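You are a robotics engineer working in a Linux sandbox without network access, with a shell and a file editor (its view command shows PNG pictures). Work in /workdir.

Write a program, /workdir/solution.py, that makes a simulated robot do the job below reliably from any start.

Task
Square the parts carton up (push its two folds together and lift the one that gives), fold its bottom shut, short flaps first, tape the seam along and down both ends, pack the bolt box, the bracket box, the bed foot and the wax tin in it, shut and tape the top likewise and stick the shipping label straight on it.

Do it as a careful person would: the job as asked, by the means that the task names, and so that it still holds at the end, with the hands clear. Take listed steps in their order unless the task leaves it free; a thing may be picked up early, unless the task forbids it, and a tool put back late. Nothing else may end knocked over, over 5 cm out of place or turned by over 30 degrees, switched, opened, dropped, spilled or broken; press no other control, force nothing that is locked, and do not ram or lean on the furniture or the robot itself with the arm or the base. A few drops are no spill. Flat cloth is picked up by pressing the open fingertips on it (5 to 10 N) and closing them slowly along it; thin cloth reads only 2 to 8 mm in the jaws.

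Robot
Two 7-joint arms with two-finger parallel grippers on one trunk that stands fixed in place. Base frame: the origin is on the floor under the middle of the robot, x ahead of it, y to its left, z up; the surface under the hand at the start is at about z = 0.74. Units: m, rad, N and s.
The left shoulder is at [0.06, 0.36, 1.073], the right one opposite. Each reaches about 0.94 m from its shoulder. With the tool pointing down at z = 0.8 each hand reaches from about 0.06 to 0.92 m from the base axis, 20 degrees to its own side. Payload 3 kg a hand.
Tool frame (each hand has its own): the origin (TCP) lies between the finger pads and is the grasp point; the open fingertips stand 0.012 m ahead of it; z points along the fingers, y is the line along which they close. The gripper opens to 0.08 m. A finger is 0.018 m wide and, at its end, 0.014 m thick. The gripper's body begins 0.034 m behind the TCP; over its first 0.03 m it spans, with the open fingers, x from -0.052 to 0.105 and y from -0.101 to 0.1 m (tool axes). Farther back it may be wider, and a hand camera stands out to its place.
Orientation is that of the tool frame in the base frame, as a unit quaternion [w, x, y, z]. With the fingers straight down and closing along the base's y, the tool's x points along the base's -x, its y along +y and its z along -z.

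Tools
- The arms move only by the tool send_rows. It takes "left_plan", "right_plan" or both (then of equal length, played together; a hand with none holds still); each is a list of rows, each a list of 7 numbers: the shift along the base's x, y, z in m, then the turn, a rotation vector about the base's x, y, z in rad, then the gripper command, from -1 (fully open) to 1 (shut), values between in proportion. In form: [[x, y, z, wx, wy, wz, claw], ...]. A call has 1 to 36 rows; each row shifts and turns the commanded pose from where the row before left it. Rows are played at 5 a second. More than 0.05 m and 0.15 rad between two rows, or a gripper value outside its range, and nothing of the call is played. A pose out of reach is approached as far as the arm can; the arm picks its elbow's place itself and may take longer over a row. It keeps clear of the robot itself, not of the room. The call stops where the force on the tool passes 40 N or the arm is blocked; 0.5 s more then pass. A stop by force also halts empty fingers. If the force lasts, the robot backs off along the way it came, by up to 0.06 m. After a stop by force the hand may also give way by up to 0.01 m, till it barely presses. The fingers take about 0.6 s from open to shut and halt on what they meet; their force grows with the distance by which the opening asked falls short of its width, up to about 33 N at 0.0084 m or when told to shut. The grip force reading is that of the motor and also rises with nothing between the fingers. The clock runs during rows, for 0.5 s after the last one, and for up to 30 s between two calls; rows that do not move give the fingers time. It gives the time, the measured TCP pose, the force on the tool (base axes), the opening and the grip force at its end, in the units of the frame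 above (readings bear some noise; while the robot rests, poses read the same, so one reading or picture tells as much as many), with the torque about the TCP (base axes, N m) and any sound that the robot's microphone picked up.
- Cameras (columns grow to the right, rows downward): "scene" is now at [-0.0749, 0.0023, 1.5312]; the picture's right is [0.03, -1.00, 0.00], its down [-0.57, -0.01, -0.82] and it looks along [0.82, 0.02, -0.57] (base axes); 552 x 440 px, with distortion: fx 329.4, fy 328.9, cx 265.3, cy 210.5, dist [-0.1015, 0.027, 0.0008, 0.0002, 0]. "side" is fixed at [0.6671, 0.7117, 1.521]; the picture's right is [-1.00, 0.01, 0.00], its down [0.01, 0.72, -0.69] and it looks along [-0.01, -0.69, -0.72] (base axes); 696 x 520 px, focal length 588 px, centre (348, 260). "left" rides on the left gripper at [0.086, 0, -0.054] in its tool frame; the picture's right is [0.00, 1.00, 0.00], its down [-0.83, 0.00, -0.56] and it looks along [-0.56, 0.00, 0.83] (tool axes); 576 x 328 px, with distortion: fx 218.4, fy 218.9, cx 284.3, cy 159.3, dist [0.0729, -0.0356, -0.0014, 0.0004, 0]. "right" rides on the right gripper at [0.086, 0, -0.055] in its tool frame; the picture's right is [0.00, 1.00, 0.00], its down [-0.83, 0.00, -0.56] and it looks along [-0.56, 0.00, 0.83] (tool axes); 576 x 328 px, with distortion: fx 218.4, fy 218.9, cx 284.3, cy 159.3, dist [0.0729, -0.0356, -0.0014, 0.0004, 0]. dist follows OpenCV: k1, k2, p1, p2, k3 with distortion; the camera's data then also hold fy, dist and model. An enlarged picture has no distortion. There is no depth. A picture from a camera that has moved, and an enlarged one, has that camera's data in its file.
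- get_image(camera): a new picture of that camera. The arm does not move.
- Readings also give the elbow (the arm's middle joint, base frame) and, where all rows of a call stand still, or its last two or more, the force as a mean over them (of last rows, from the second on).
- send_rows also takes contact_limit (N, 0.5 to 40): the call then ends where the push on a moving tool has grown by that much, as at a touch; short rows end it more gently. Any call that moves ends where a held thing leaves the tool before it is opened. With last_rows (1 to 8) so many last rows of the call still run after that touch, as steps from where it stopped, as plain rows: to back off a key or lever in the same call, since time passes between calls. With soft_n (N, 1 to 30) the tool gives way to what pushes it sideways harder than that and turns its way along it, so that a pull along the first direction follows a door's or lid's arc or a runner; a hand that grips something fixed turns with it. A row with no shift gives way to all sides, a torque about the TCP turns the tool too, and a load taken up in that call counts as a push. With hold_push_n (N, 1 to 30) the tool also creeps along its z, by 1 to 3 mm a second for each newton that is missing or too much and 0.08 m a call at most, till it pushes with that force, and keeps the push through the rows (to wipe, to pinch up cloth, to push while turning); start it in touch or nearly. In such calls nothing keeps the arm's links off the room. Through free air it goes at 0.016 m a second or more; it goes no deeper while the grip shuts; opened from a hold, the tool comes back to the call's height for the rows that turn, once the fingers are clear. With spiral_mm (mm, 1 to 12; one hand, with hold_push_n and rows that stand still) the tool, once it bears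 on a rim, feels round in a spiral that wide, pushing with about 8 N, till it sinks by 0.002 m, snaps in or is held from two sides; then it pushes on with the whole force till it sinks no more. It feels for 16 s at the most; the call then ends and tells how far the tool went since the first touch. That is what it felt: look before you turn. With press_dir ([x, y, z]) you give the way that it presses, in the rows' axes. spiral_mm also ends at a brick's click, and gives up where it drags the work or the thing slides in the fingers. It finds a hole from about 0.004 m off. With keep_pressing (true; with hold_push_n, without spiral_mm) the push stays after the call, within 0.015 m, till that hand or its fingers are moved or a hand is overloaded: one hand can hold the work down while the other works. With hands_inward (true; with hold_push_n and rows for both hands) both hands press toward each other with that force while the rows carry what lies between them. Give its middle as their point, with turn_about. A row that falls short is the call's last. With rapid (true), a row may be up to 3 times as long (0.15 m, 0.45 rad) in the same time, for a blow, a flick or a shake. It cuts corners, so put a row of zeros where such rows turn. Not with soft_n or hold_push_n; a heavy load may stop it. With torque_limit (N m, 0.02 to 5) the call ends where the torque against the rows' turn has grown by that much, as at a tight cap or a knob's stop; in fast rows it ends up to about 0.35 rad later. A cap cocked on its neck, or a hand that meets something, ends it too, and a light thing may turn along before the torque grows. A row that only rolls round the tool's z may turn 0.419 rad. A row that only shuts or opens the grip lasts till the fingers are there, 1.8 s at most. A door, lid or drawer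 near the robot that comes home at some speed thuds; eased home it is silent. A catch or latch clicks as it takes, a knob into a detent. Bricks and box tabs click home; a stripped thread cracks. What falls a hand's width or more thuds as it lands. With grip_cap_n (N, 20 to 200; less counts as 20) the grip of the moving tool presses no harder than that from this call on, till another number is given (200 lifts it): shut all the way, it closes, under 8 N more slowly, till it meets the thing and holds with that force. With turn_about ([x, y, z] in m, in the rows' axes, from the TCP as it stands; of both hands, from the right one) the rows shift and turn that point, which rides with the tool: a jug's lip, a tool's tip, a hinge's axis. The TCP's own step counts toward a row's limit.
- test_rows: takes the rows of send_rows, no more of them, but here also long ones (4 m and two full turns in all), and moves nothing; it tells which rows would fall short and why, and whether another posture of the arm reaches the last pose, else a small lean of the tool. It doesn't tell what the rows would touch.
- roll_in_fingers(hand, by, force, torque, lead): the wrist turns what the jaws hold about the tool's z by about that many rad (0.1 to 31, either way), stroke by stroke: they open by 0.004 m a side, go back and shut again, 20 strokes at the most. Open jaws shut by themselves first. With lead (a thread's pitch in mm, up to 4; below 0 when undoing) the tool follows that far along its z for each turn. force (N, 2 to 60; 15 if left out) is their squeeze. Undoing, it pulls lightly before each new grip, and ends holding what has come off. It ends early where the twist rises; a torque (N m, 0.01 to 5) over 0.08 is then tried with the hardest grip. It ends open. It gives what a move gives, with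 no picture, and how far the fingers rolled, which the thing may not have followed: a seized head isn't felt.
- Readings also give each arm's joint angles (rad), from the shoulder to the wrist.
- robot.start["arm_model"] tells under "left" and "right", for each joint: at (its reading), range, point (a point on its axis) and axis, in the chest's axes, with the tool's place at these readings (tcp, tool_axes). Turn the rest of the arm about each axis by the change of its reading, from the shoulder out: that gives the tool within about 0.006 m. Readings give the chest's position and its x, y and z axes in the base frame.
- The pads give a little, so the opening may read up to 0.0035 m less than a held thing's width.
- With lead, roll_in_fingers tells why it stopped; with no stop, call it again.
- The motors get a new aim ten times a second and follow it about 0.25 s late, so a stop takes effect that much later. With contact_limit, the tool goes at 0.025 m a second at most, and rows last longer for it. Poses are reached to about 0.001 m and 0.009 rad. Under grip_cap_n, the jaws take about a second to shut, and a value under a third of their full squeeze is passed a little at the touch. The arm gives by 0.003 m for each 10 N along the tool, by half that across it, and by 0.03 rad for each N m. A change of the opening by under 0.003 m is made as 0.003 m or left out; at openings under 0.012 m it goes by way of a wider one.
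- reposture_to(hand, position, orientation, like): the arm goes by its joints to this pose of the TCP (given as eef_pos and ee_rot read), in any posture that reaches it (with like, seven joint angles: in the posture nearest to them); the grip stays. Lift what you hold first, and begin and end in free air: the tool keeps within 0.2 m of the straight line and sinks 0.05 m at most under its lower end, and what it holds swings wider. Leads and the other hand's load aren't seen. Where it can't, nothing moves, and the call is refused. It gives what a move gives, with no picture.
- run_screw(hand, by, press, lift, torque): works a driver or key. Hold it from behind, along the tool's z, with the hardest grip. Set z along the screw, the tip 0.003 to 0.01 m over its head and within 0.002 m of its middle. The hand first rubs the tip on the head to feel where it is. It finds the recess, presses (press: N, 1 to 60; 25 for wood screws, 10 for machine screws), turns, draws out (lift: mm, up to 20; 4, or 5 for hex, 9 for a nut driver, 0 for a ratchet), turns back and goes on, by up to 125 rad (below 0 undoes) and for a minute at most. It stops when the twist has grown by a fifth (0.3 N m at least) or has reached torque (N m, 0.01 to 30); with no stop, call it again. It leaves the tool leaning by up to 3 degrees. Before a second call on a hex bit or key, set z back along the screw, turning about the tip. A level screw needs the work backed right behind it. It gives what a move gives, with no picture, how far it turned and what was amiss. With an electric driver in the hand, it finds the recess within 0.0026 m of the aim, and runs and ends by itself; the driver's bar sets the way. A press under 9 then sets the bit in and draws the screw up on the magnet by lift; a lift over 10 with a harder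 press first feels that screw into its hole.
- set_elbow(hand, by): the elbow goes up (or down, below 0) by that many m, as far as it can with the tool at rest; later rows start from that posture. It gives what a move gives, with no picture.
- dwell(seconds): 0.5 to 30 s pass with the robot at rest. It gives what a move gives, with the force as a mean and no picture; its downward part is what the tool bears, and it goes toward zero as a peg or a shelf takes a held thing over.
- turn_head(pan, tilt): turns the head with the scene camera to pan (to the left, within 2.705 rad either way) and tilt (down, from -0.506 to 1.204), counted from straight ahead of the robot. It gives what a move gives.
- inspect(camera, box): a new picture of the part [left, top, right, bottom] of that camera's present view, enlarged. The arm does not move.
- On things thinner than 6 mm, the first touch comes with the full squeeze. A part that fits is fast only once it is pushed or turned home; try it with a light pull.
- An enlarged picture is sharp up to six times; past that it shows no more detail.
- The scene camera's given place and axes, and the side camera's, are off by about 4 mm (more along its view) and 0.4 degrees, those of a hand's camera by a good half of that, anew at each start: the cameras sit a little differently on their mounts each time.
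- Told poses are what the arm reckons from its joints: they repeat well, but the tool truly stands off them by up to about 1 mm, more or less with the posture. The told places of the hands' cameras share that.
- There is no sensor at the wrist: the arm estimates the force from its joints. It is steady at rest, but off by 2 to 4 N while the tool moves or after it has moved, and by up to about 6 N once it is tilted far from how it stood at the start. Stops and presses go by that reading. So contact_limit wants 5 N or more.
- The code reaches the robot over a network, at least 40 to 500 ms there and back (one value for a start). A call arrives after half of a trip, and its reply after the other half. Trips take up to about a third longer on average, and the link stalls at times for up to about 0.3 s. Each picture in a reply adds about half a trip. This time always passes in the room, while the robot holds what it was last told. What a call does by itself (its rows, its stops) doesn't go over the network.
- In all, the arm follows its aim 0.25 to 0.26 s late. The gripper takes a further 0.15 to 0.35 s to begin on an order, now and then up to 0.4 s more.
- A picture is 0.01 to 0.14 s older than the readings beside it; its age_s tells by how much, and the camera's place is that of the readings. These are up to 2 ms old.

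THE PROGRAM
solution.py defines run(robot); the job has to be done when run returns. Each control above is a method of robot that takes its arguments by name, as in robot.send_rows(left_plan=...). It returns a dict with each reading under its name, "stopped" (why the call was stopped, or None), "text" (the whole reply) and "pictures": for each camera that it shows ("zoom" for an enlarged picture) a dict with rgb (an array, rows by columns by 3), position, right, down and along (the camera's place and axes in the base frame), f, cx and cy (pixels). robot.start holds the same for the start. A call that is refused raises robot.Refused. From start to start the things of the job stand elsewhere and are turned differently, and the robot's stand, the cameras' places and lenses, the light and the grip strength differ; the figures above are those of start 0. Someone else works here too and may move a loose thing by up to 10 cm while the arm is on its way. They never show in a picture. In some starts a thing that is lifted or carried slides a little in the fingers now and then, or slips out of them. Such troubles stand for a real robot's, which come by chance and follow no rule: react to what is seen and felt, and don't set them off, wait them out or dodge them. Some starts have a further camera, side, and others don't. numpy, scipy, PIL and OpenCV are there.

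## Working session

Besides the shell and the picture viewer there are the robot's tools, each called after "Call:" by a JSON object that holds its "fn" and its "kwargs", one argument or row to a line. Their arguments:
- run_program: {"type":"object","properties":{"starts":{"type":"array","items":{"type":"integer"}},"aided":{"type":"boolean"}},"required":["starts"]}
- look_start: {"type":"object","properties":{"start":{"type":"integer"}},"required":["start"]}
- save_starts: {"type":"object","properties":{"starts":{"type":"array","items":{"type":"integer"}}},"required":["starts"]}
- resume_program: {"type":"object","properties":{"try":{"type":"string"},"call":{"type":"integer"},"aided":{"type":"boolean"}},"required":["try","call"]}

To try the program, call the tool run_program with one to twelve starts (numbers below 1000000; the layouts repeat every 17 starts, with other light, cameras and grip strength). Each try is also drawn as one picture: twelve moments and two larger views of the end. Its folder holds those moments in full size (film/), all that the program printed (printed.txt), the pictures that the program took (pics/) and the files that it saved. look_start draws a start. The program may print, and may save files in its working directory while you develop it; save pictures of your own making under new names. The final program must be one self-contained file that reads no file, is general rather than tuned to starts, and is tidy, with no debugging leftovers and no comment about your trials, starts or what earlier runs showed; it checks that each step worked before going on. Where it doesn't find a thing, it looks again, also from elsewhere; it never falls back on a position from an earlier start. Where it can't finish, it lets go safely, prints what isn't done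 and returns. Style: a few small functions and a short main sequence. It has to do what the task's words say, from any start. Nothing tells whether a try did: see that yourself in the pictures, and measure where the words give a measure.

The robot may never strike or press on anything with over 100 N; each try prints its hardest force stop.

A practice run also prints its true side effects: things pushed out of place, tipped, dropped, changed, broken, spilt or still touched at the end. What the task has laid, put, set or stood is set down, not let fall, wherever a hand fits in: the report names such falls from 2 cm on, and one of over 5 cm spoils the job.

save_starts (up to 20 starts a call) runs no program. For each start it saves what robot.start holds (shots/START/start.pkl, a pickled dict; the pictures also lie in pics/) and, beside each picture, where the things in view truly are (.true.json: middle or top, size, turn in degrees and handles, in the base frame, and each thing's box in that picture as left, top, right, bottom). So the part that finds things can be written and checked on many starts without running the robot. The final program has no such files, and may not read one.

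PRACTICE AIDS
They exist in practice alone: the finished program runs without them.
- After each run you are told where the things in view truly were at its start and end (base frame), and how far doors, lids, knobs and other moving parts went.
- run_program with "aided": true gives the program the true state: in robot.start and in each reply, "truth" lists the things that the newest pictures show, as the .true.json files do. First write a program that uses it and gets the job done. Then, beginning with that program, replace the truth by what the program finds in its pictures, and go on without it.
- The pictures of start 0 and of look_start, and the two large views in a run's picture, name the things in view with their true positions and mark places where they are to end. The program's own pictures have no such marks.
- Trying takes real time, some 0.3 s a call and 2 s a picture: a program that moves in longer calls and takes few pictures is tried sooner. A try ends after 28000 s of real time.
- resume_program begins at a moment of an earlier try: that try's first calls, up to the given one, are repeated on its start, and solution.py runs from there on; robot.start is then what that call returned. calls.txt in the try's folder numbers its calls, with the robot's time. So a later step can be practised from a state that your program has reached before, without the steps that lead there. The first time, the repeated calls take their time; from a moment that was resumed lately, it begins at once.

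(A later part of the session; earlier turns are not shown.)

```bash
cd /workdir/dev; cat src/40_tape.py; cat src/90_dev.py; cat t1.py; cat mk; cat lg; cat mock.py; ls; ls ../runs
```

```text
# ---------------------------------------------------------------- the tape gun

ROLLER = 0.012                           # its radius


def on_gun(gun, pitch, up=0.0, back=0.0, gap=None):
    """The right hand on the handle of the lying gun."""
    return at(gun.point(-0.036, -0.018, TABLE + 0.029 + up), tool(gun.yaw, pitch), (0, 0, back), gap)


def roller_at(carton, along, z, tilt, across=0.0):
    """The right hand with the gun's roller there and its handle tilted toward the robot."""
    frame = spin(Z, carton.yaw) @ spin(Y, -tilt)
    return Pose(carton.point(along, across, z) + frame @ [0.0325, 0, 0.178], frame @ tool(-90, 71))


GUN_READY = roller_at(LENGTHWISE, 0.0, 0.96, 5, -0.22)


def take_gun(rig, gun):
    rig.travel(right=on_gun(gun, -16, back=0.06, gap=OPEN))
    rig.move(right=on_gun(gun, -16), speed=0.015)
    rig.grip("right", SHUT)
    if not 0.016 < rig.gap("right") < 0.028:
        raise Snag("missed the gun's handle")
    rig.move(right=on_gun(gun, -16, up=0.04), speed=0.02)
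    rig.move(right=[on_gun(gun, -16, up=0.22), GUN_READY])


def put_gun_back(rig, gun):
    rig.move(right=[GUN_READY, on_gun(gun, -19, up=0.22), on_gun(gun, -19, up=0.03)])
    rig.move(right=on_gun(gun, -19), speed=0.008)
    rig.grip("right", 0.06)
    rig.move(right=on_gun(gun, -19, back=0.07), speed=0.03)


def lay_tape(rig, carton):
    """Runs a strip along the seam and down the near end, and cuts it; the left hand holds the carton."""
    def roller(along, height, tilt, across=0.0):
        return roller_at(carton, along, carton.rim + height + slip, tilt, across)

    slip, end = 0.0, -HALF_L - CARD / 2 - ROLLER
    rig.press("left", on_long_flap(carton, 1, 0.018, 0.008, 40), 0.008)
    rig.move(right=[roller(0.1, 0.1, -5, -0.1), roller(0.1, 0.085, -5, -0.025)])
    rig.move(right=[roller(0.1, 0.03, -5, -0.02), roller(0.1, 0.018, -5)], speed=0.012)
    slip = 0.0055 - rig.press("right", roller(0.1, ROLLER, -5), 0.0055)
    rig.move(right=roller(-0.108, ROLLER - 0.0055, -5), speed=0.012)
    rig.move(right=[roller(end, ROLLER, -5), roller(end - 0.012, ROLLER, 10), roller(end - 0.012, 0, 70),
                    roller(end + 0.007, -0.012, 70), roller(end + 0.007, -0.058, 70)], speed=0.007)
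    rig.move(right=[roller(end + 0.007, -0.058, 45), roller(end + 0.005, -0.058, 25)], turn=0.08)
    rig.move(right=roller(end - 0.03, -0.058, 25), speed=0.01)
    rig.move(right=[roller(end - 0.04, 0.06, 20), GUN_READY], left=on_long_flap(carton, 1, 0.0, 0.08, 30))


# ================================================================ development harness
import pickle, time, sys, os
np.set_printoptions(precision=3, suppress=True, linewidth=200)
_LOG = open('log.txt', 'w')
def log(*a): print(*a, file=_LOG, flush=True)
VERBOSE = True; PEEK = True
_move = Rig.move
def _logged(self, *a, **k):
    try:
        _move(self, *a, **k)
    except Snag as e:
        log('   SNAG', sys._getframe(1).f_code.co_name, sys._getframe(1).f_lineno, str(e)[:160]); raise
    finally:
        if VERBOSE:
            f = sys._getframe(1)
            while f.f_code.co_name in ('both', 'travel', 'grip', 'press', '<lambda>'): f = f.f_back
            o = '%5.1f %s%s' % (self.state['t'], f.f_code.co_name[:12], '' if sys._getframe(1) is f else '/' + sys._getframe(1).f_code.co_name[:2])
            show = False
            for h in SIDE:
                if h in k:
                    F = np.array(self.state[h + '_wrist_force']); e = (self.pose(h).p - self.aim[h].p) * 1e3
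                    r = Rotation.from_matrix(self.pose(h).R @ self.aim[h].R.T).magnitude()
                    if np.abs(F).max() > 5 or np.abs(e).max() > 2.5 or r > 0.04 or sys._getframe(1).f_code.co_name == 'grip':
                        show = True
                        o += ' %s F%d,%d,%d e%.0f,%.0f,%.0f g%.1f' % (h[0], *F.round(), *e, self.gap(h) * 1e3) + (' r%.2f' % r if r > 0.04 else '')
            snd = [l for l in self.state['text'].split('\n') if 'sound' in l or 'short' in l]
            if show or snd: log(o, *[x[:100] for x in snd])
Rig.move = _logged
_rep = Rig.reposture
def _rep2(self, h, *a):
    t = self.state['t']; q = self.state[h + '_joint angles']; _rep(self, h, *a); log('   repost', h, np.round(q, 1), '%.1fs' % (self.state['t'] - t))
Rig.reposture = _rep2
_N = [0]
def truth(rig, tag, cams=('left', 'right')):
    T = {}; P = {}
    for c in cams:
        try: r = rig.robot.get_image(camera=c)
        except rig.robot.Refused: continue
        t = r.get('truth') or []
        for x in (t.get('things', []) if isinstance(t, dict) else t): T[x['name']] = x
        P[c] = r['pictures'][c]
    _N[0] += 1
    pickle.dump((P, T, {h: (*rig.pose(h)[:2], rig.gap(h)) for h in SIDE}), open('L%02d_%s.pkl' % (_N[0], tag), 'wb'))
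    for c in P: cv2.imwrite('L%02d_%s_%s.jpg' % (_N[0], tag, c), P[c]['rgb'][:, :, ::-1])
    return T
def brief(T, show=('carton',)):
    o = []
    for k in sorted(T):
        x = T[k]
        if not any(w in k for w in show): continue
        kk = k.replace('parts carton', '').replace(' flap', '').replace(' bottom', 'B').replace(' top', 'T').replace(' wall', 'W').replace('left', 'l').replace('right', 'r').replace('front', 'f').replace('back', 'b').strip()
        if 'now' in x: o.append('%s=%.0f' % (kk, x['now']))
        elif 'centre' in x: o.append('%s:%s y%.0f t%.0f' % (kk, ','.join('%.3f' % v for v in x['centre']), x['yaw'], x['tilt']))
    return ' '.join(o)
def true_flat(T):
    f = T['parts carton']; p = Place(*f['centre'][:2], f['yaw']).facing(90)
    return Place(*p.point(-0.075)[:2], p.yaw)
def true_carton(T, lying=False):
    f = T['parts carton']; c = np.array(f['centre'])
    a = next(v['now'] if ('left' in k or 'right' in k) else 180 - v['now'] for k, v in T.items() if k.endswith('wall'))
    if lying:
        p = Place(*c[:2], f['yaw']).facing(90)
        return Carton(*p.point(-HALF_W * cos(a))[:2], p.yaw, skew=a - 90)
    n = np.array(T['parts carton inside']['top']) - c; n[2] = 0; n /= np.linalg.norm(n)
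    down = c[2] > 0.83; u = np.cross(n, Z) * (1 if down else -1)
    m = c + HALF_W * (n * sin(a) + u * cos(a)); w = 'bottom' if down else 'top'
    def mean(*names):
        v = [T['parts carton %s %s flap' % (k, w)]['now'] for k in names if 'parts carton %s %s flap' % (k, w) in T]
        return float(np.mean(v)) if v else 90.
    return Carton(m[0], m[1], f['yaw'], UPSIDE_DOWN if down else UPRIGHT, mean('front', 'back'), mean('left', 'right'), a - 90)
def true_place(T, name): return Place(*T[name]['centre'][:2], T[name]['yaw'])
def fmt(p): return ' '.join('%s=%.3f' % (k[:5], v) if abs(v) < 1 and k in ('x', 'y', 'rim') else '%s=%.0f' % (k[:5], v) for k, v in vars(p).items())
def tlook(rig, tag, hands=tuple(SIDE), lying=False, show=('carton',)):
    rig.home(hands)
    T = truth(rig, tag, (*hands, 'scene', 'side'))
    log('%5.1f LOOK' % rig.state['t'], tag, brief(T, show))
    return T
def project(P, pts):
    d = np.asarray(pts, float) - P['position']
    z = d @ P['along']; x = d @ P['right'] / z; y = d @ P['down'] / z
    if P.get('dist') is not None:
        k1, k2, p1, p2, k3 = P['dist']; r2 = x * x + y * y; s = 1 + k1 * r2 + k2 * r2 * r2 + k3 * r2 ** 3
        x, y = x * s + 2 * p1 * x * y + p2 * (r2 + 2 * x * x), y * s + p1 * (r2 + 2 * y * y) + 2 * p2 * x * y
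    return np.stack([P['cx'] + P['f'] * x, P['cy'] + P.get('fy', P['f']) * y], -1)
_CAM = {}
def zoom(rig, tag, p, size=0.35, cam='scene'):
    if cam not in _CAM or cam in SIDE: _CAM[cam] = rig.robot.get_image(camera=cam)['pictures'][cam]
    P = _CAM[cam]; u, v = project(P, p); r = P['f'] * size / 2 / ((np.array(p) - P['position']) @ P['along']); H, W = P['rgb'].shape[:2]
    R = rig.robot.inspect(camera=cam, box=[int(max(0, u - r)), int(max(0, v - r * .8)), int(min(W, u + r)), int(min(H, v + r * .8))])
    t = R.get('truth') or []; T = {x['name']: x for x in (t.get('things', []) if isinstance(t, dict) else t)}
    _N[0] += 1; cv2.imwrite('Z%02d_%s.jpg' % (_N[0], tag), R['pictures']['zoom']['rgb'][:, :, ::-1]); pickle.dump((R['pictures']['zoom'], T), open('Z%02d_%s.pkl' % (_N[0], tag), 'wb'))
    return T
def begin(robot):
    _dw = robot.dwell
    def dwell(seconds):
        r = _dw(seconds=seconds)
        if PEEK: log('      held', brief(truth(rig, 'held', ('scene',))))
        return r
    if 'left_eef_pos' not in robot.start: robot.start = robot.dwell(seconds=0.5)
    robot.dwell = dwell
    rig = Rig(robot)
    for h in SIDE:
        g = rig.gap(h); rig.aim[h] = rig.aim[h]._replace(gap=SHUT if rig.state[h + '_grasp_force'] > 10 else min(g, OPEN))
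    return rig
def run(robot):
    try: main(robot)
    except Exception as e:
        import traceback; tb = traceback.extract_tb(e.__traceback__)
        log('EXC', repr(e)[:200], [(f.name, f.lineno) for f in tb][1:])
def seal(rig, c, gun):
    fold_long_flaps(rig, c); log(brief(truth(rig, 'long', ('side',))))
    take_gun(rig, gun)
    lay_tape(rig, c)
    T = tlook(rig, 'pass1', ('left',), show=('carton', 'tape')); c = true_carton(T).facing(0); log(fmt(c)); zoom(rig, 'pass1', c.point(z=c.rim - 0.03))
    turn_shut(rig, c, replace(LENGTHWISE, yaw=-180))
    T = tlook(rig, 'orbit', ('left',)); c = true_carton(T).facing(0); log(fmt(c))
    rig.travel(left=on_long_flap(c, 1, 0.018, 0.03, 40))
    lay_tape(rig, c)
    put_gun_back(rig, gun); rig.home(); zoom(rig, 'pass2', c.point(z=c.rim - 0.03))
def main(robot):
    rig = begin(robot)
    T = tlook(rig, 'survey'); flat = true_flat(T); gun = true_place(T, 'red tape gun')
    goal = Place(0.615, np.clip(gun.y + 0.28, -0.055, 0.11), 90)
    slide_flat(rig, flat, goal)
    T = tlook(rig, 'flat'); flat = true_flat(T); log(fmt(flat), '|', fmt(goal))
    break_open(rig, flat); log(brief(truth(rig, 'broken', ('scene',))))
    square_up(rig, flat)
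    T = tlook(rig, 'tube'); c = true_carton(T, True); log(fmt(c))
    stand_up(rig, c)
    T = tlook(rig, 'stood'); c = true_carton(T).facing(90); log(fmt(c))
    fold_short_flaps(rig, c)
    T = tlook(rig, 'short'); c = true_carton(T); log(fmt(c))
    turn_by_flap(rig, c, LENGTHWISE)
    T = tlook(rig, 'turned'); c = true_carton(T).facing(0); log(fmt(c))
    seal(rig, c, gun)
    T = tlook(rig, 'taped'); c = true_carton(T).facing(0); log(fmt(c))
    turn_over(rig, c)
    T = tlook(rig, 'flipped'); c = true_carton(T).facing(0); log(fmt(c))
#!/bin/bash
cd /workdir/dev; cat src/[1-8]*.py src/90_dev.py "$@" > ../solution.py; python3 -m py_compile ../solution.py
#!/bin/bash
date +%T; cat $(ls -d /workdir/runs/*/|tail -1)log.txt | sed 's/  */ /g; s/\[ /[/g; s/ \]/]/g' | cut -c1-${1:-200}
import numpy as np, sys, os
sys.path.insert(0,'/workdir/dev'); os.chdir('/tmp/w')
import kin
from scipy.spatial.transform import Rotation as Rot
class Mock:
    class Refused(Exception): pass
    def __init__(s,quiet=False):
        s.arm=kin.load(0); s.t=0; s.q={}; s.c={}; s.g={'left':.08,'right':.08}; s.worst=0; s.quiet=quiet; s.card=0.0035
        for h,y in(('left',0.31),('right',-0.23)):
            s.c[h]=(np.array([0.58,y,1.1]),np.diag([-1.,1,-1])); s.q[h],_=s.arm[h].ik(*s.c[h],np.array([0,0,0,2.1,0,1,0.]))
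        s.start=s.read()
    def read(s):
        d={'t':s.t,'stopped':None,'text':''}
        for h in s.q:
            p,R=s.c[h]; x,y,z,w=Rot.from_matrix(R).as_quat()
            d.update({h+'_eef_pos':list(p),h+'_ee_rot':[w,x,y,z],h+'_finger_gap':max(s.g[h],s.card),h+'_joint angles':list(s.q[h]),h+'_wrist_force':[0,0,0],h+'_grasp_force':0})
        return d
    def send_rows(s,**k):
        f=sys._getframe(1)
        while f.f_code.co_name in('move','_logged','both','travel','grip','press','<lambda>'): f=f.f_back
        for h in s.q:
            if h+'_plan' not in k: continue
            worst=0; sl=9; jump=0
            for r in k[h+'_plan']:
                assert np.linalg.norm(r[:3])<=0.05 and np.linalg.norm(r[3:6])<=0.15 and -1<=r[6]<=1
                p,R=s.c[h]; s.c[h]=(p+r[:3],Rot.from_rotvec(r[3:6]).as_matrix()@R); s.g[h]=(1-r[6])*0.04
                q,e=s.arm[h].ik(*s.c[h],s.q[h]); jump=max(jump,abs(q-s.q[h]).max()); s.q[h]=q; worst=max(worst,e)
                if s.arm[h].slack(q).min()<sl: sl=s.arm[h].slack(q).min(); j=s.arm[h].slack(q).argmin()+1
            s.worst=max(s.worst,worst)
            if not s.quiet and (worst>0.001 or sl<0.1 or jump>0.45): print('  %s:%d %s err %.3f slack %.2f j%d jump %.2f'%(f.f_code.co_name,f.f_lineno,h,worst,sl,j,jump),q.round(1))
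            n=len(k[h+'_plan'])
        s.t+=n*0.2+0.75; return s.read()
    def reposture_to(s,hand,position,orientation,like):
        w,x,y,z=orientation; s.c[hand]=(np.array(position),Rot.from_quat([x,y,z,w]).as_matrix())
        s.q[hand],e=s.arm[hand].ik(*s.c[hand],np.array(like,float)); s.t+=4
        if not s.quiet: print('  repost',hand,'%.3f'%e)
        return s.read()
def load():
    ns={}; src=''.join(open('/workdir/dev/src/'+f).read() for f in sorted(os.listdir('/workdir/dev/src')) if f[0] in '12345678')
    exec(compile(src,'sol','exec'),ns)
    def press(self,hand,pose,give): self.move(speed=0.008,**{hand:ns['shifted'](pose,-give*ns['Z'])}); return give
    ns['Rig'].press=press
    return ns
base.py
e1.py
e10.py
e11.py
e12.py
e2.py
e3.py
e4.py
e5.py
e6.py
e7.py
e8.py
e9.py
kin.py
layouts.py
lg
mk
mock.py
mont.py
rect.py
src
t1.py
002_start0
003_start5
004_start0
005_start14
006_start14
007_start14
008_start14
009_start14
010_start14
011_start14
012_start14
013_start14
014_start14
015_start14
016_start14
017_start14
018_start14
019_start14
020_start14
021_start14
022_start14
023_start14
024_start14
025_start14
026_start14
027_start14
028_start14
029_start14
030_start14
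031_start14
032_start14
```

```bash
cd /workdir/dev; ls -la --time-style=full-iso e*.py; cat base.py | head -120; for f in e7 e8 e9; do echo "#### $f"; cat $f.py; done
```

```text
-rw-r--r-- 1 agent agent 1073 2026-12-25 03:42:18.174246777 +0000 e1.py
-rw-r--r-- 1 agent agent 1741 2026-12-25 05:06:37.074469838 +0000 e10.py
-rw-r--r-- 1 agent agent  496 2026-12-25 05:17:11.441093752 +0000 e11.py
-rw-r--r-- 1 agent agent  792 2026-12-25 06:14:56.595564352 +0000 e12.py
-rw-r--r-- 1 agent agent 1329 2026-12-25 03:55:36.339278582 +0000 e2.py
-rw-r--r-- 1 agent agent 1379 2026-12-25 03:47:24.529110797 +0000 e3.py
-rw-r--r-- 1 agent agent 1000 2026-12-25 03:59:17.497882010 +0000 e4.py
-rw-r--r-- 1 agent agent 2609 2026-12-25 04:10:17.282346309 +0000 e5.py
-rw-r--r-- 1 agent agent 1578 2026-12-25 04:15:29.868122262 +0000 e6.py
-rw-r--r-- 1 agent agent 2138 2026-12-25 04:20:18.118368269 +0000 e7.py
-rw-r--r-- 1 agent agent  899 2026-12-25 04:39:18.300053801 +0000 e8.py
-rw-r--r-- 1 agent agent  931 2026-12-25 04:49:13.730431705 +0000 e9.py
import numpy as np, cv2, pickle, json, time
from scipy.spatial.transform import Rotation as Rot
np.set_printoptions(precision=4, suppress=True, linewidth=200)
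A = np.array
_LOG=open('log.txt','w')
def log(*a): print(*a,file=_LOG,flush=True)
def unit(v): v=A(v,float); return v/np.linalg.norm(v)
def q2R(q): return Rot.from_quat([q[1],q[2],q[3],q[0]]).as_matrix()
def R2q(R): q=Rot.from_matrix(R).as_quat(); return [float(q[3]),float(q[0]),float(q[1]),float(q[2])]
def rv(v): return Rot.from_rotvec(v).as_matrix()
def rx(d): return rv([np.radians(d),0,0])
def ry(d): return rv([0,np.radians(d),0])
def rz(d): return rv([0,0,np.radians(d)])
DOWN=np.diag([-1.,1,-1])
def frame(z,x):
    z=unit(z); x=A(x,float); x=unit(x-z*(x@z)); return np.column_stack([x,np.cross(z,x),z])
def tip(p,R): return (A(p,float)-0.012*R[:,2],R)
HANDS=('left','right')
class Rig:
    def __init__(s,robot):
        s.r=robot; s.last=robot.start; s.n=0
        if 'left_eef_pos' not in s.last: s.last=robot.dwell(seconds=0.5)
        s.cmd={h:s.pose(h) for h in HANDS}
        s.grip={h:(-1. if s.last[h+'_finger_gap']>0.075 else 1.) for h in HANDS}
    def pose(s,h): return A(s.last[h+'_eef_pos']),q2R(s.last[h+'_ee_rot'])
    def F(s,h): return A(s.last[h+'_wrist_force'])
    def go(s,left=None,right=None,speed=0.04,turn=0.13,lg=None,rg=None,n=1,tag=None,quiet=False,**kw):
        """targets: (p,R) or list of them; n = min rows per segment"""
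        T={'left':left,'right':right}; G={'left':lg,'right':rg}
        hs=[h for h in T if T[h] is not None or G[h] is not None]
        for h in hs:
            if G[h] is not None: s.grip[h]=G[h]
            if T[h] is None: T[h]=s.cmd[h]
            if not isinstance(T[h],list): T[h]=[T[h]]
        K=max(len(T[h]) for h in hs)
        rows={h:[] for h in hs}; cur=dict(s.cmd)
        for k in range(K):
            st={}; N=n
            for h in hs:
                p,R=T[h][min(k,len(T[h])-1)]; p0,R0=cur[h]
                p=p0 if p is None else A(p,float); R=R0 if R is None else R
                d=p-p0; w=Rot.from_matrix(R@R0.T).as_rotvec(); st[h]=np.r_[d,w]; cur[h]=(p,R)
                N=max(N,int(np.ceil(max(np.linalg.norm(d)/speed,np.linalg.norm(w)/turn)-1e-6)))
            for h in hs: rows[h]+=[[*map(float,st[h]/N),float(s.grip[h])]]*N
        N=len(rows[hs[0]])
        for k in range(0,N,36):
            s.last=s.r.send_rows(**{h+'_plan':rows[h][k:k+36] for h in hs},**kw); s.n+=1
            if s.last['stopped']: break
        for h in hs:
            p,R=s.pose(h)
            bad=np.linalg.norm(p-cur[h][0])>0.015 or Rot.from_matrix(R@cur[h][1].T).magnitude()>0.1
            s.cmd[h]=(p,R) if s.last['stopped'] or bad or 'hold_push_n' in kw or 'soft_n' in kw else cur[h]
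        if not quiet or s.last['stopped']: s.log(tag,hs,cur)
        return s.last
    def log(s,tag,hs,T=None):
        o=f"[t={s.last['t']:.1f}] {tag or ''} "
        for h in hs:
            p,R=s.pose(h)
            o+=f"{h[0]}:{p.round(4)} F={s.F(h).round(1)} g={s.last[h+'_finger_gap']} "
            if T:
                e=np.linalg.norm(p-T[h][0])
                if e>0.003: o+=f"ERR {e:.3f} "
                e=Rot.from_matrix(R@T[h][1].T).magnitude()
                if e>0.03: o+=f"RERR {e:.3f} "
        snd=[l for l in s.last['text'].split('\n') if 'sound' in l or 'short' in l or 'reach' in l]
        log(o,(s.last['stopped'] or '')[:110],*snd)
    def repost(s,h,pose,like=None):
        kw={'like':[float(v) for v in like]} if like is not None else {}
        s.last=s.r.reposture_to(hand=h,position=[float(v) for v in pose[0]],orientation=R2q(pose[1]),**kw)
        s.cmd[h]=s.pose(h); s.log('repost',[h])
    def pic(s,cam,name=None,box=None):
        r=s.r.inspect(camera=cam,box=box) if box is not None else s.r.get_image(camera=cam)
        P=r['pictures']['zoom' if box is not None else cam]
        if name:
            cv2.imwrite(name+'.png',P['rgb'][:,:,::-1]); pickle.dump((P,r.get('truth'),s.pose('left'),s.pose('right')),open(name+'.pkl','wb'))
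        return P
def cam_pose(target,dist,look,down):
    al=A([-0.56,0,0.83]); dn=A([-0.83,0,-0.56])
    Ct=frame(al,dn); Cw=frame(look,down)
    R=Cw@Ct.T
    c=A(target)-unit(look)*dist
    return c-R@A([0.086,0,-0.054]),R
def truth(g,name=None,cams=('side','scene'),show=('carton',),full=False):
    T={}
    for c in cams:
        r=g.r.get_image(camera=c)
        t=r.get('truth') or []
        if isinstance(t,dict): t=t.get('things',[])
        for x in t: T[x['name']]=x
        if name: cv2.imwrite(f'{name}_{c}.png',r['pictures'][c]['rgb'][:,:,::-1])
    o=[]
    for k in sorted(T):
        x=T[k]
        if not any(w in k for w in show): continue
        kk=k.replace('parts carton','').replace(' flap','').replace(' bottom','B').replace(' top','T').replace(' wall','W').replace('left','l').replace('right','r').replace('front','f').replace('back','b').strip()
        if full: log('    ',x)
        elif 'now' in x: o.append(f"{kk}={x['now']:.0f}")
        elif 'centre' in x: o.append(f"{kk}:{x['centre']} y{x['yaw']} t{x['tilt']}")
    log('   T',name or '',' '.join(o))
    return T
def at(p,R,local): return (A(p,float)-R@A(local,float),R)
def project(P,pts):
    d=np.asarray(pts,float)-P['position']
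    z=d@P['along']; x=d@P['right']/z; y=d@P['down']/z
    if P.get('dist') is not None:
        k1,k2,p1,p2,k3=P['dist']; r2=x*x+y*y; s=1+k1*r2+k2*r2*r2+k3*r2**3
        x,y=x*s+2*p1*x*y+p2*(r2+2*x*x), y*s+p1*(r2+2*y*y)+2*p2*x*y
    return np.stack([P['cx']+P['f']*x,P['cy']+P.get('fy',P['f'])*y],-1)
_CAM={}
def zoom(g,cam,p,size,name):
    """enlarged picture of the place p, size metres across"""
    if cam not in _CAM or cam in HANDS: _CAM[cam]=g.r.get_image(camera=cam)['pictures'][cam]
    P=_CAM[cam]; u,v=project(P,p); r=P['f']*size/2/((A(p)-P['position'])@P['along'])
    H,W=P['rgb'].shape[:2]
    box=[int(max(0,u-r)),int(max(0,v-r*0.75)),int(min(W,u+r)),int(min(H,v+r*0.75))]
    return g.pic(cam,name,box)
def sind(a): return np.sin(np.radians(a))
def cosd(a): return np.cos(np.radians(a))
Z=A([0,0,1.])
def GP(p,psi,al,be=0,L=0.178):
#### e7
def run(robot):
    g=Rig(robot)
    T=truth(g,None,cams=('scene',))
    c=T['parts carton']['centre']
    x=c[0]; yl=c[1]+0.11; yr=c[1]-0.26
    def L(dy,z,t=0): return at([x,yl+dy,z+0.018*np.sin(np.radians(t))],rx(-t)@rz(-90)@DOWN,[-0.009,0,0.012])
    def R(y,z): return at([x,y,z],DOWN,[0,0.014,0.012])
    g.go(left=L(0.012,0.79),right=R(yr-0.012,0.79),lg=1,rg=1,quiet=True)
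    g.go(left=L(0.012,0.741),right=R(yr-0.012,0.741),speed=0.015,quiet=True)
    g.go(left=L(-0.008,0.741),right=R(yr+0.008,0.741),speed=0.004)
    g.go(left=L(-0.008,0.741),right=R(yr+0.008,0.749),speed=0.004)
    g.go(left=L(-0.014,0.741),right=R(yr+0.016,0.749),speed=0.004)
    truth(g,None,cams=('scene',))
    def P(a,pre=0,dz=0):
        t=np.radians(a); return R(yr+0.15*(1-np.cos(t))+pre,0.741+0.15*(np.sin(t)-0.035)+dz)
    g.go(left=[L(-d,0.741) for d in (0.012,0.008,0.005,0.003)],right=[P(a,d) for a,d in ((8,0.014),(14,0.01),(20,0.006),(30,0.003))],speed=0.005)
    truth(g,None,cams=('scene',))
    g.go(left=[L(-0.002,0.741,t) for t in (0,0,6,12,18,18)],right=[P(a) for a in (40,50,60,70,80,85)],speed=0.01)
    truth(g,'s85')
    p=g.cmd['right'][0]
    g.go(right=([x,p[1]-0.011,0.897-0.034+0.002],DOWN),speed=0.01)
    truth(g,None,cams=('scene',))
    g.go(right=([x,p[1]-0.011,0.897-0.034-0.006],DOWN),speed=0.004)
    truth(g,None,cams=('scene',))
    pl,Rl=g.cmd['left']
    g.go(left=[(pl+[0,0.03,0.02],Rl),(pl+[-0.1,0.2,0.25],Rl)])
    T=truth(g,'b85')
    a0=[v['now'] for k,v in T.items() if 'left wall' in k or 'right wall' in k][0]
    p=g.cmd['right'][0]
    def Q(a,dz=0):
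        t=np.radians(a); t0=np.radians(a0)
        return (p+[0,0.15*(np.cos(t0)-np.cos(t)),0.15*(np.sin(t)-np.sin(t0))+dz],DOWN)
    g.go(right=[Q(a) for a in range(95,116,5)],speed=0.01)
    truth(g,None,cams=('scene',))
    g.go(right=[Q(a,0.003) for a in range(120,141,5)],speed=0.01)
    truth(g,'c140')
    g.go(right=[Q(a,0.012) for a in range(140,99,-10)],speed=0.01)
    truth(g,None,cams=('scene',))
    g.go(right=(g.cmd['right'][0]+[0,-0.1,0.08],None),speed=0.01)
    truth(g,'e')
    robot.dwell(seconds=20)
    truth(g,'f',cams=('scene',))
#### e8
def run(robot):
    g=Rig(robot)
    B=19
    g.go(right=GP([0.57,-0.14,0.78],90,-10,B),speed=0.01); FT(g)
    zoom(g,'scene',[0.62,-0.06,0.77],0.35,'a')
    g.go(right=GP([0.68,-0.06,0.78],90,-35,B)); FT(g)
    for z in (0.764,0.761):
        g.go(right=GP([0.68,-0.06,z],90,-35,B),speed=0.005); FT(g)
    zoom(g,'scene',[0.62,-0.06,0.77],0.35,'b')
    g.go(right=GP([0.60,-0.06,0.761],90,-35,B),speed=0.008); FT(g)
    g.go(right=GP([0.57,-0.14,0.79],90,-10,B),speed=0.01); FT(g)
    zoom(g,'scene',[0.62,-0.06,0.77],0.35,'c')
    g.go(right=GP([0.74,-0.06,0.78],90,30,B)); FT(g)
    for z in (0.764,0.759):
        g.go(right=GP([0.74,-0.06,z],90,30,B),speed=0.005); FT(g)
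    g.go(right=GP([0.64,-0.06,0.759],90,30,B),speed=0.008); FT(g)
    g.go(right=GP([0.6,-0.14,0.79],90,10,B),speed=0.01); FT(g)
    zoom(g,'scene',[0.62,-0.06,0.77],0.35,'d')
    truth(g,'e',show=('gun','tape'),full=True)
#### e9
def run(robot):
    g=Rig(robot)
    c=A([0.628,0.086,0.8185]); y0=1
    g.go(right=([0.55,-0.35,1.0],DOWN),lg=-1,quiet=True)
    R0=frame([1,0,0],[0,1,0]); pl=A([-0.112,0,0.0768])
    def P(c,yaw,roll,back=0):
        C=rz(yaw)@ry(roll); return A(c)+C@(pl-[back,0,0]),C@R0
    g.repost('left',P(c+[0,0,0.03],y0,0,0.07),like=[0.99,0.4,-0.13,2.48,-2.25,1.36,1.4])
    g.go(left=[P(c,y0,0,0.05),P(c,y0,0)],speed=0.02,lg=-0.3)
    g.go(lg=1,n=5); FT(g,'left')
    truth(g,'a')
    g.go(left=P(c+[0,0,0.05],y0,0),speed=0.015); FT(g,'left')
    truth(g,'b')
    e=A([0.665,0.04,0.8675])
    def Q(f): 
        a=90*f; p=c+(e-c)*f; p[2]=0.74+0.1275*sind(a)+0.0785*cosd(a)+0.045; return P(p,y0+(90-y0)*f,a)
    g.go(left=[Q(f) for f in (0.25,0.5)],turn=0.1); FT(g,'left')
    truth(g,'c')
    g.go(left=[Q(f) for f in (0.75,1)],turn=0.1); FT(g,'left')
    truth(g,'d')
    g.go(left=P(e,90,90),speed=0.008); FT(g,'left')
    truth(g,'e')
```

```bash
cd /workdir/dev; for f in e10 e11 e12; do echo "#### $f"; cat $f.py; done; cat kin.py; cat layouts.py | head -30
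```

```text
#### e10
def run(robot):
    g=Rig(robot)
    c=A([0.6545,0.0375,0.8675]); C=rz(-4)
    def F(s,n,h): return at(c+C@[0,s*(0.1118-n),0.047+h],C@rz(-15*s)@DOWN,[0,-s*0.04,0.012])
    def both(*P,**k): return g.go(left=[F(1,*p) for p in P],right=[F(-1,*p) for p in P],**k)
    both((0.035,0.03),speed=0.02,quiet=True)
    for P in ([(0.035,0),(0.03,-0.036)],[(0.02,-0.038)],[(0.011,-0.038)],[(0.03,-0.036),(0.035,0.03),(0.035,0.11)]):
        both(*P,speed=0.008,tag=str(P[-1])); T=truth(g,None,cams=('side',))
    c,yaw=carton_pose(T); log(c,yaw); C=rz(yaw+90); c[2]=0.8675
    e=A([0.662,0.04,0.8675])
    def L(f,dz): 
        K=rz((yaw+90)*(1-f)+90*f); return c+(e-c)*f+K@[0.0768,0,0.112+dz],K@rz(-90)@DOWN
    g.go(left=([0.65,0.2,1.06],rz(-45)@DOWN),right=([0.6,-0.3,1.05],DOWN),quiet=True)
    g.go(left=[L(0,0.06),L(0,0)],speed=0.03,lg=-0.3,quiet=True)
    g.go(lg=1,n=4)
    g.go(left=[L(0,0.012)]+[L(f,0.012) for f in (0.25,0.5,0.75,1)]+[L(1,0)],quiet=True)
    g.go(lg=-1,n=4,quiet=True)
    g.go(left=(g.cmd['left'][0]+[0,0,0.06],None),quiet=True)
    T=truth(g,'a')
    def G(s,a,r,up=0):
        n=r*sind(a)-0.002*cosd(a); h=r*cosd(a)+0.002*sind(a)
        R=rx(-22*s)@frame([0,0,-1],[0,s,0])
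        return at(e+[0,s*(0.0768-n),0.0505+h+up],R,[-0.006*cosd(a),0,0.011])
    def both(*P,**k): return g.go(left=[G(1,*p) for p in P],right=[G(-1,*p) for p in P],**k)
    both((-30,0.07,0.06),quiet=True); both((-20,0.065),speed=0.02)
    for P in ([(0,0.065),(10,0.065)],[(20,0.063)],[(35,0.06)],[(50,0.055),(65,0.05)],[(78,0.045),(88,0.042)],[(88,0.042,0.03),(60,0.04,0.06)]):
        r=both(*P,speed=0.008,tag=str(P[-1])); T=truth(g,'b%d'%P[-1][0],cams=('side',))
        if r['stopped'] or abs(g.F('left')).max()>25: break
    truth(g,'c')
#### e11
def run(robot):
    g=Rig(robot); B=19
    g.cmd['right']=GP([0.72,0.04,0.925],90,-5,B)
    g.go(left=[(g.cmd['left'][0]+[0,0.0,0.05],None),([0.62,0.2,1.0],None),cam_pose([0.75,0.04,0.91],0.24,[-0.15,-1,-0.45],[0,0,-1])],lg=-1); FT(g)
    g.pic('left','a'); zoom(g,'left',[0.75,0.04,0.91],0.2,'b'); truth(g,'c',show=('carton','gun','tape'))
    g.go(right=GP([0.66,0.04,0.925],90,-5,B),speed=0.006); FT(g)
    zoom(g,'left',[0.73,0.04,0.91],0.25,'d');  truth(g,None,show=('carton','gun','tape'))
#### e12
def run(robot):
    g=Rig(robot); th=62; top=0.7525
    R=frame([cosd(th),0,-sind(th)],[0,1,0])
    g.go(right=[(g.cmd['right'][0]+[0,-0.03,0.06],None),cam_pose([0.70,0.08,0.77],0.26,[0.15,1,-0.6],[0,0,-1])],quiet=True)
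    g.go(left=[([0.70,0.25,0.92],None),([0.69,0.08,0.88],R)])
    def view(n,p=[0.71,0.08,0.775],s=0.17): FT(g,'left'); zoom(g,'right',p,s,n); truth(g,None,cams=('side',),show=('shipping',))
    view('a',[0.71,0.08,0.83],0.2)
    g.go(left=[([0.69,0.08,0.83],R),([0.675,0.08,0.812],R)],speed=0.006); view('b')
    g.go(left=[([0.66,0.08,0.795],R),([0.655,0.08,0.782],R)],speed=0.005); view('c')
    robot.dwell(seconds=3)
    g.go(lg=0.65,n=4); view('d')
    g.go(left=([0.63,0.08,0.80],R),speed=0.005); view('e')
    g.go(left=([0.60,0.08,0.85],R),speed=0.01); view('f')
import numpy as np, pickle
from scipy.spatial.transform import Rotation as Rot
A=np.array
def _skew(a): return A([[0,-a[2],a[1]],[a[2],0,-a[0]],[-a[1],a[0],0]])
class Arm:
    def __init__(s,m,chest=(0,0,1.0729)):
        s.at=A(m['at']); s.lim=A(m['range']); s.pt=A(m['point'])+chest; s.ax=A(m['axis']); s.ax/=np.linalg.norm(s.ax,axis=1)[:,None]
        s.p=A(m['tcp'])+chest; s.R=Rot.from_matrix(A(m['tool_axes']).T).as_matrix()
        s.K=[_skew(a) for a in s.ax]; s.K2=[k@k for k in s.K]
    def fk(s,q):
        R=np.eye(3); t=np.zeros(3); P=[]; X=[]
        for i in range(7):
            P.append(R@s.pt[i]+t); X.append(R@s.ax[i])
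            d=q[i]-s.at[i]; E=np.eye(3)+np.sin(d)*s.K[i]+(1-np.cos(d))*s.K2[i]
            t=t+R@(s.pt[i]-E@s.pt[i]); R=R@E
        return R@s.p+t,R@s.R,A(P),A(X)
    def ik(s,p,R,q,iters=60,rest=None,margin=0.03):
        q=A(q,float)
        for it in range(iters):
            pp,RR,P,X=s.fk(q)
            e=np.r_[p-pp,0.3*Rot.from_matrix(R@RR.T).as_rotvec()]
            if np.linalg.norm(e)<2e-4 and (rest is None or it>8): break
            J=np.vstack([np.cross(X,pp-P).T,0.3*X.T])
            free=np.ones(7)
            for _ in range(3):
                Jf=J*free; G=Jf.T@np.linalg.inv(Jf@Jf.T+1e-4*np.eye(6))
                dq=G@e
                if rest is not None and it<iters-8: dq+=(np.diag(free)-G@Jf)@(0.2*(rest-q))
                hit=((q+dq<s.lim[:,0]+margin)&(dq<0)|(q+dq>s.lim[:,1]-margin)&(dq>0))&(free>0)&((q<s.lim[:,0]+margin+1e-6)|(q>s.lim[:,1]-margin-1e-6))
                if not hit.any(): break
                free[hit]=0
            q=np.clip(q+dq*min(1,0.3/max(abs(dq).max(),1e-9)),s.lim[:,0]+margin,s.lim[:,1]-margin)
        return q,np.linalg.norm(e)
    def slack(s,q): return np.minimum(q-s.lim[:,0],s.lim[:,1]-q)
def load(n=0):
    d=pickle.load(open(f'/workdir/shots/{n}/start.pkl','rb'))
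    return {h:Arm(d['arm_model'][h]) for h in('left','right')}
def solutions(arm,p,R,n=40,seed=0):
    rng=np.random.default_rng(seed); out=[]
    for i in range(n):
        q0=rng.uniform(arm.lim[:,0],arm.lim[:,1])*0.8 if i else arm.at
        q,e=arm.ik(p,R,q0)
        if e<1e-3: out.append(q)
    return out
def follow(arm,poses,q,show=True,sub=4):
    from scipy.spatial.transform import Slerp
    q=A(q,float); p0,R0=arm.fk(q)[:2]; out=[]
    for p,R in poses:
        w=Rot.from_matrix(R@R0.T).as_rotvec(); n=max(1,int(np.ceil(max(np.linalg.norm(w)/0.15,np.linalg.norm(p-p0)/0.04)))); worst=0
        for k in range(1,n+1):
            q,e=arm.ik(p0+(p-p0)*k/n,Rot.from_rotvec(w*k/n).as_matrix()@R0,q); worst=max(worst,e)
        p0,R0=p,R; P=arm.fk(q)[2]; out.append((q,worst))
        if show: print(q.round(2),'err %.3f'%worst,'slack %.2f(j%d)'%(arm.slack(q).min(),arm.slack(q).argmin()+1),'elb',P[3].round(2),'wr',P[5].round(2))
    return out
import json,glob,numpy as np,cv2
def things(n):
    T={}
    for f in glob.glob(f'/workdir/shots/{n}/pics/*.true.json'):
        t=json.load(open(f))
        for x in (t['things'] if isinstance(t,dict) else t): T[x['name']]=x
    return T
if __name__=='__main__':
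    S=300; tiles=[]
    for n in range(17):
        T=things(n); im=np.full((170,390,3),255,np.uint8)
        P=lambda x,y:(int((0.65-y)*S),int((1.05-x)*S))
        for x in np.arange(0.5,1.01,0.1): cv2.line(im,P(x,1),P(x,-1),(225,225,225))
        for y in np.arange(-0.6,0.61,0.1): cv2.line(im,P(0,y),P(2,y),(225,225,225) if abs(y)>0.01 else (150,150,150))
        cv2.line(im,P(0.545,1),P(0.545,-1),(0,150,0))
        for k,col in (('parts carton',(40,110,170)),('bolt box',(255,0,0)),('bracket box',(0,160,0)),('bed foot',(0,60,120)),('wax tin',(0,0,255)),('shipping label',(120,120,120)),('label feeder',(0,0,0)),('red tape gun',(0,120,255))):
            if k not in T: continue
            t=T[k]; c=np.array(t['centre'][:2]); a=np.radians(t['yaw']); u=np.array([np.cos(a),np.sin(a)]); v=np.array([-u[1],u[0]]); L,W=t['size'][:2]
            if k=='parts carton': c=c+0.075*u; L,W=0.37,0.254
            pts=[(-L/2,-W/2),(L/2,-W/2),(L/2,W/2),(-L/2,W/2)]
            if k in('bed foot','wax tin'): pts=[(0.026*np.cos(b),0.026*np.sin(b)) for b in np.arange(0,6.28,0.5)]
            if k=='red tape gun': pts=[(-.153,-.028),(.142,-.0625),(.154,-.05),(.07,.05),(.02,.062),(-.02,0.02),(-.023,-.008),(-.153,-.008)]
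            cv2.polylines(im,[np.array([P(*(c+p*u+q*v)) for p,q in pts])],True,col,1,cv2.LINE_AA)
        cv2.putText(im,str(n),(3,15),0,0.5,(0,0,0)); im[-1]=0; im[:,-1]=0; tiles.append(im)
    tiles+=[np.full_like(tiles[0],255)]*3
    cv2.imwrite('/tmp/m.png',np.vstack([np.hstack(tiles[i:i+4]) for i in range(0,20,4)]))
```

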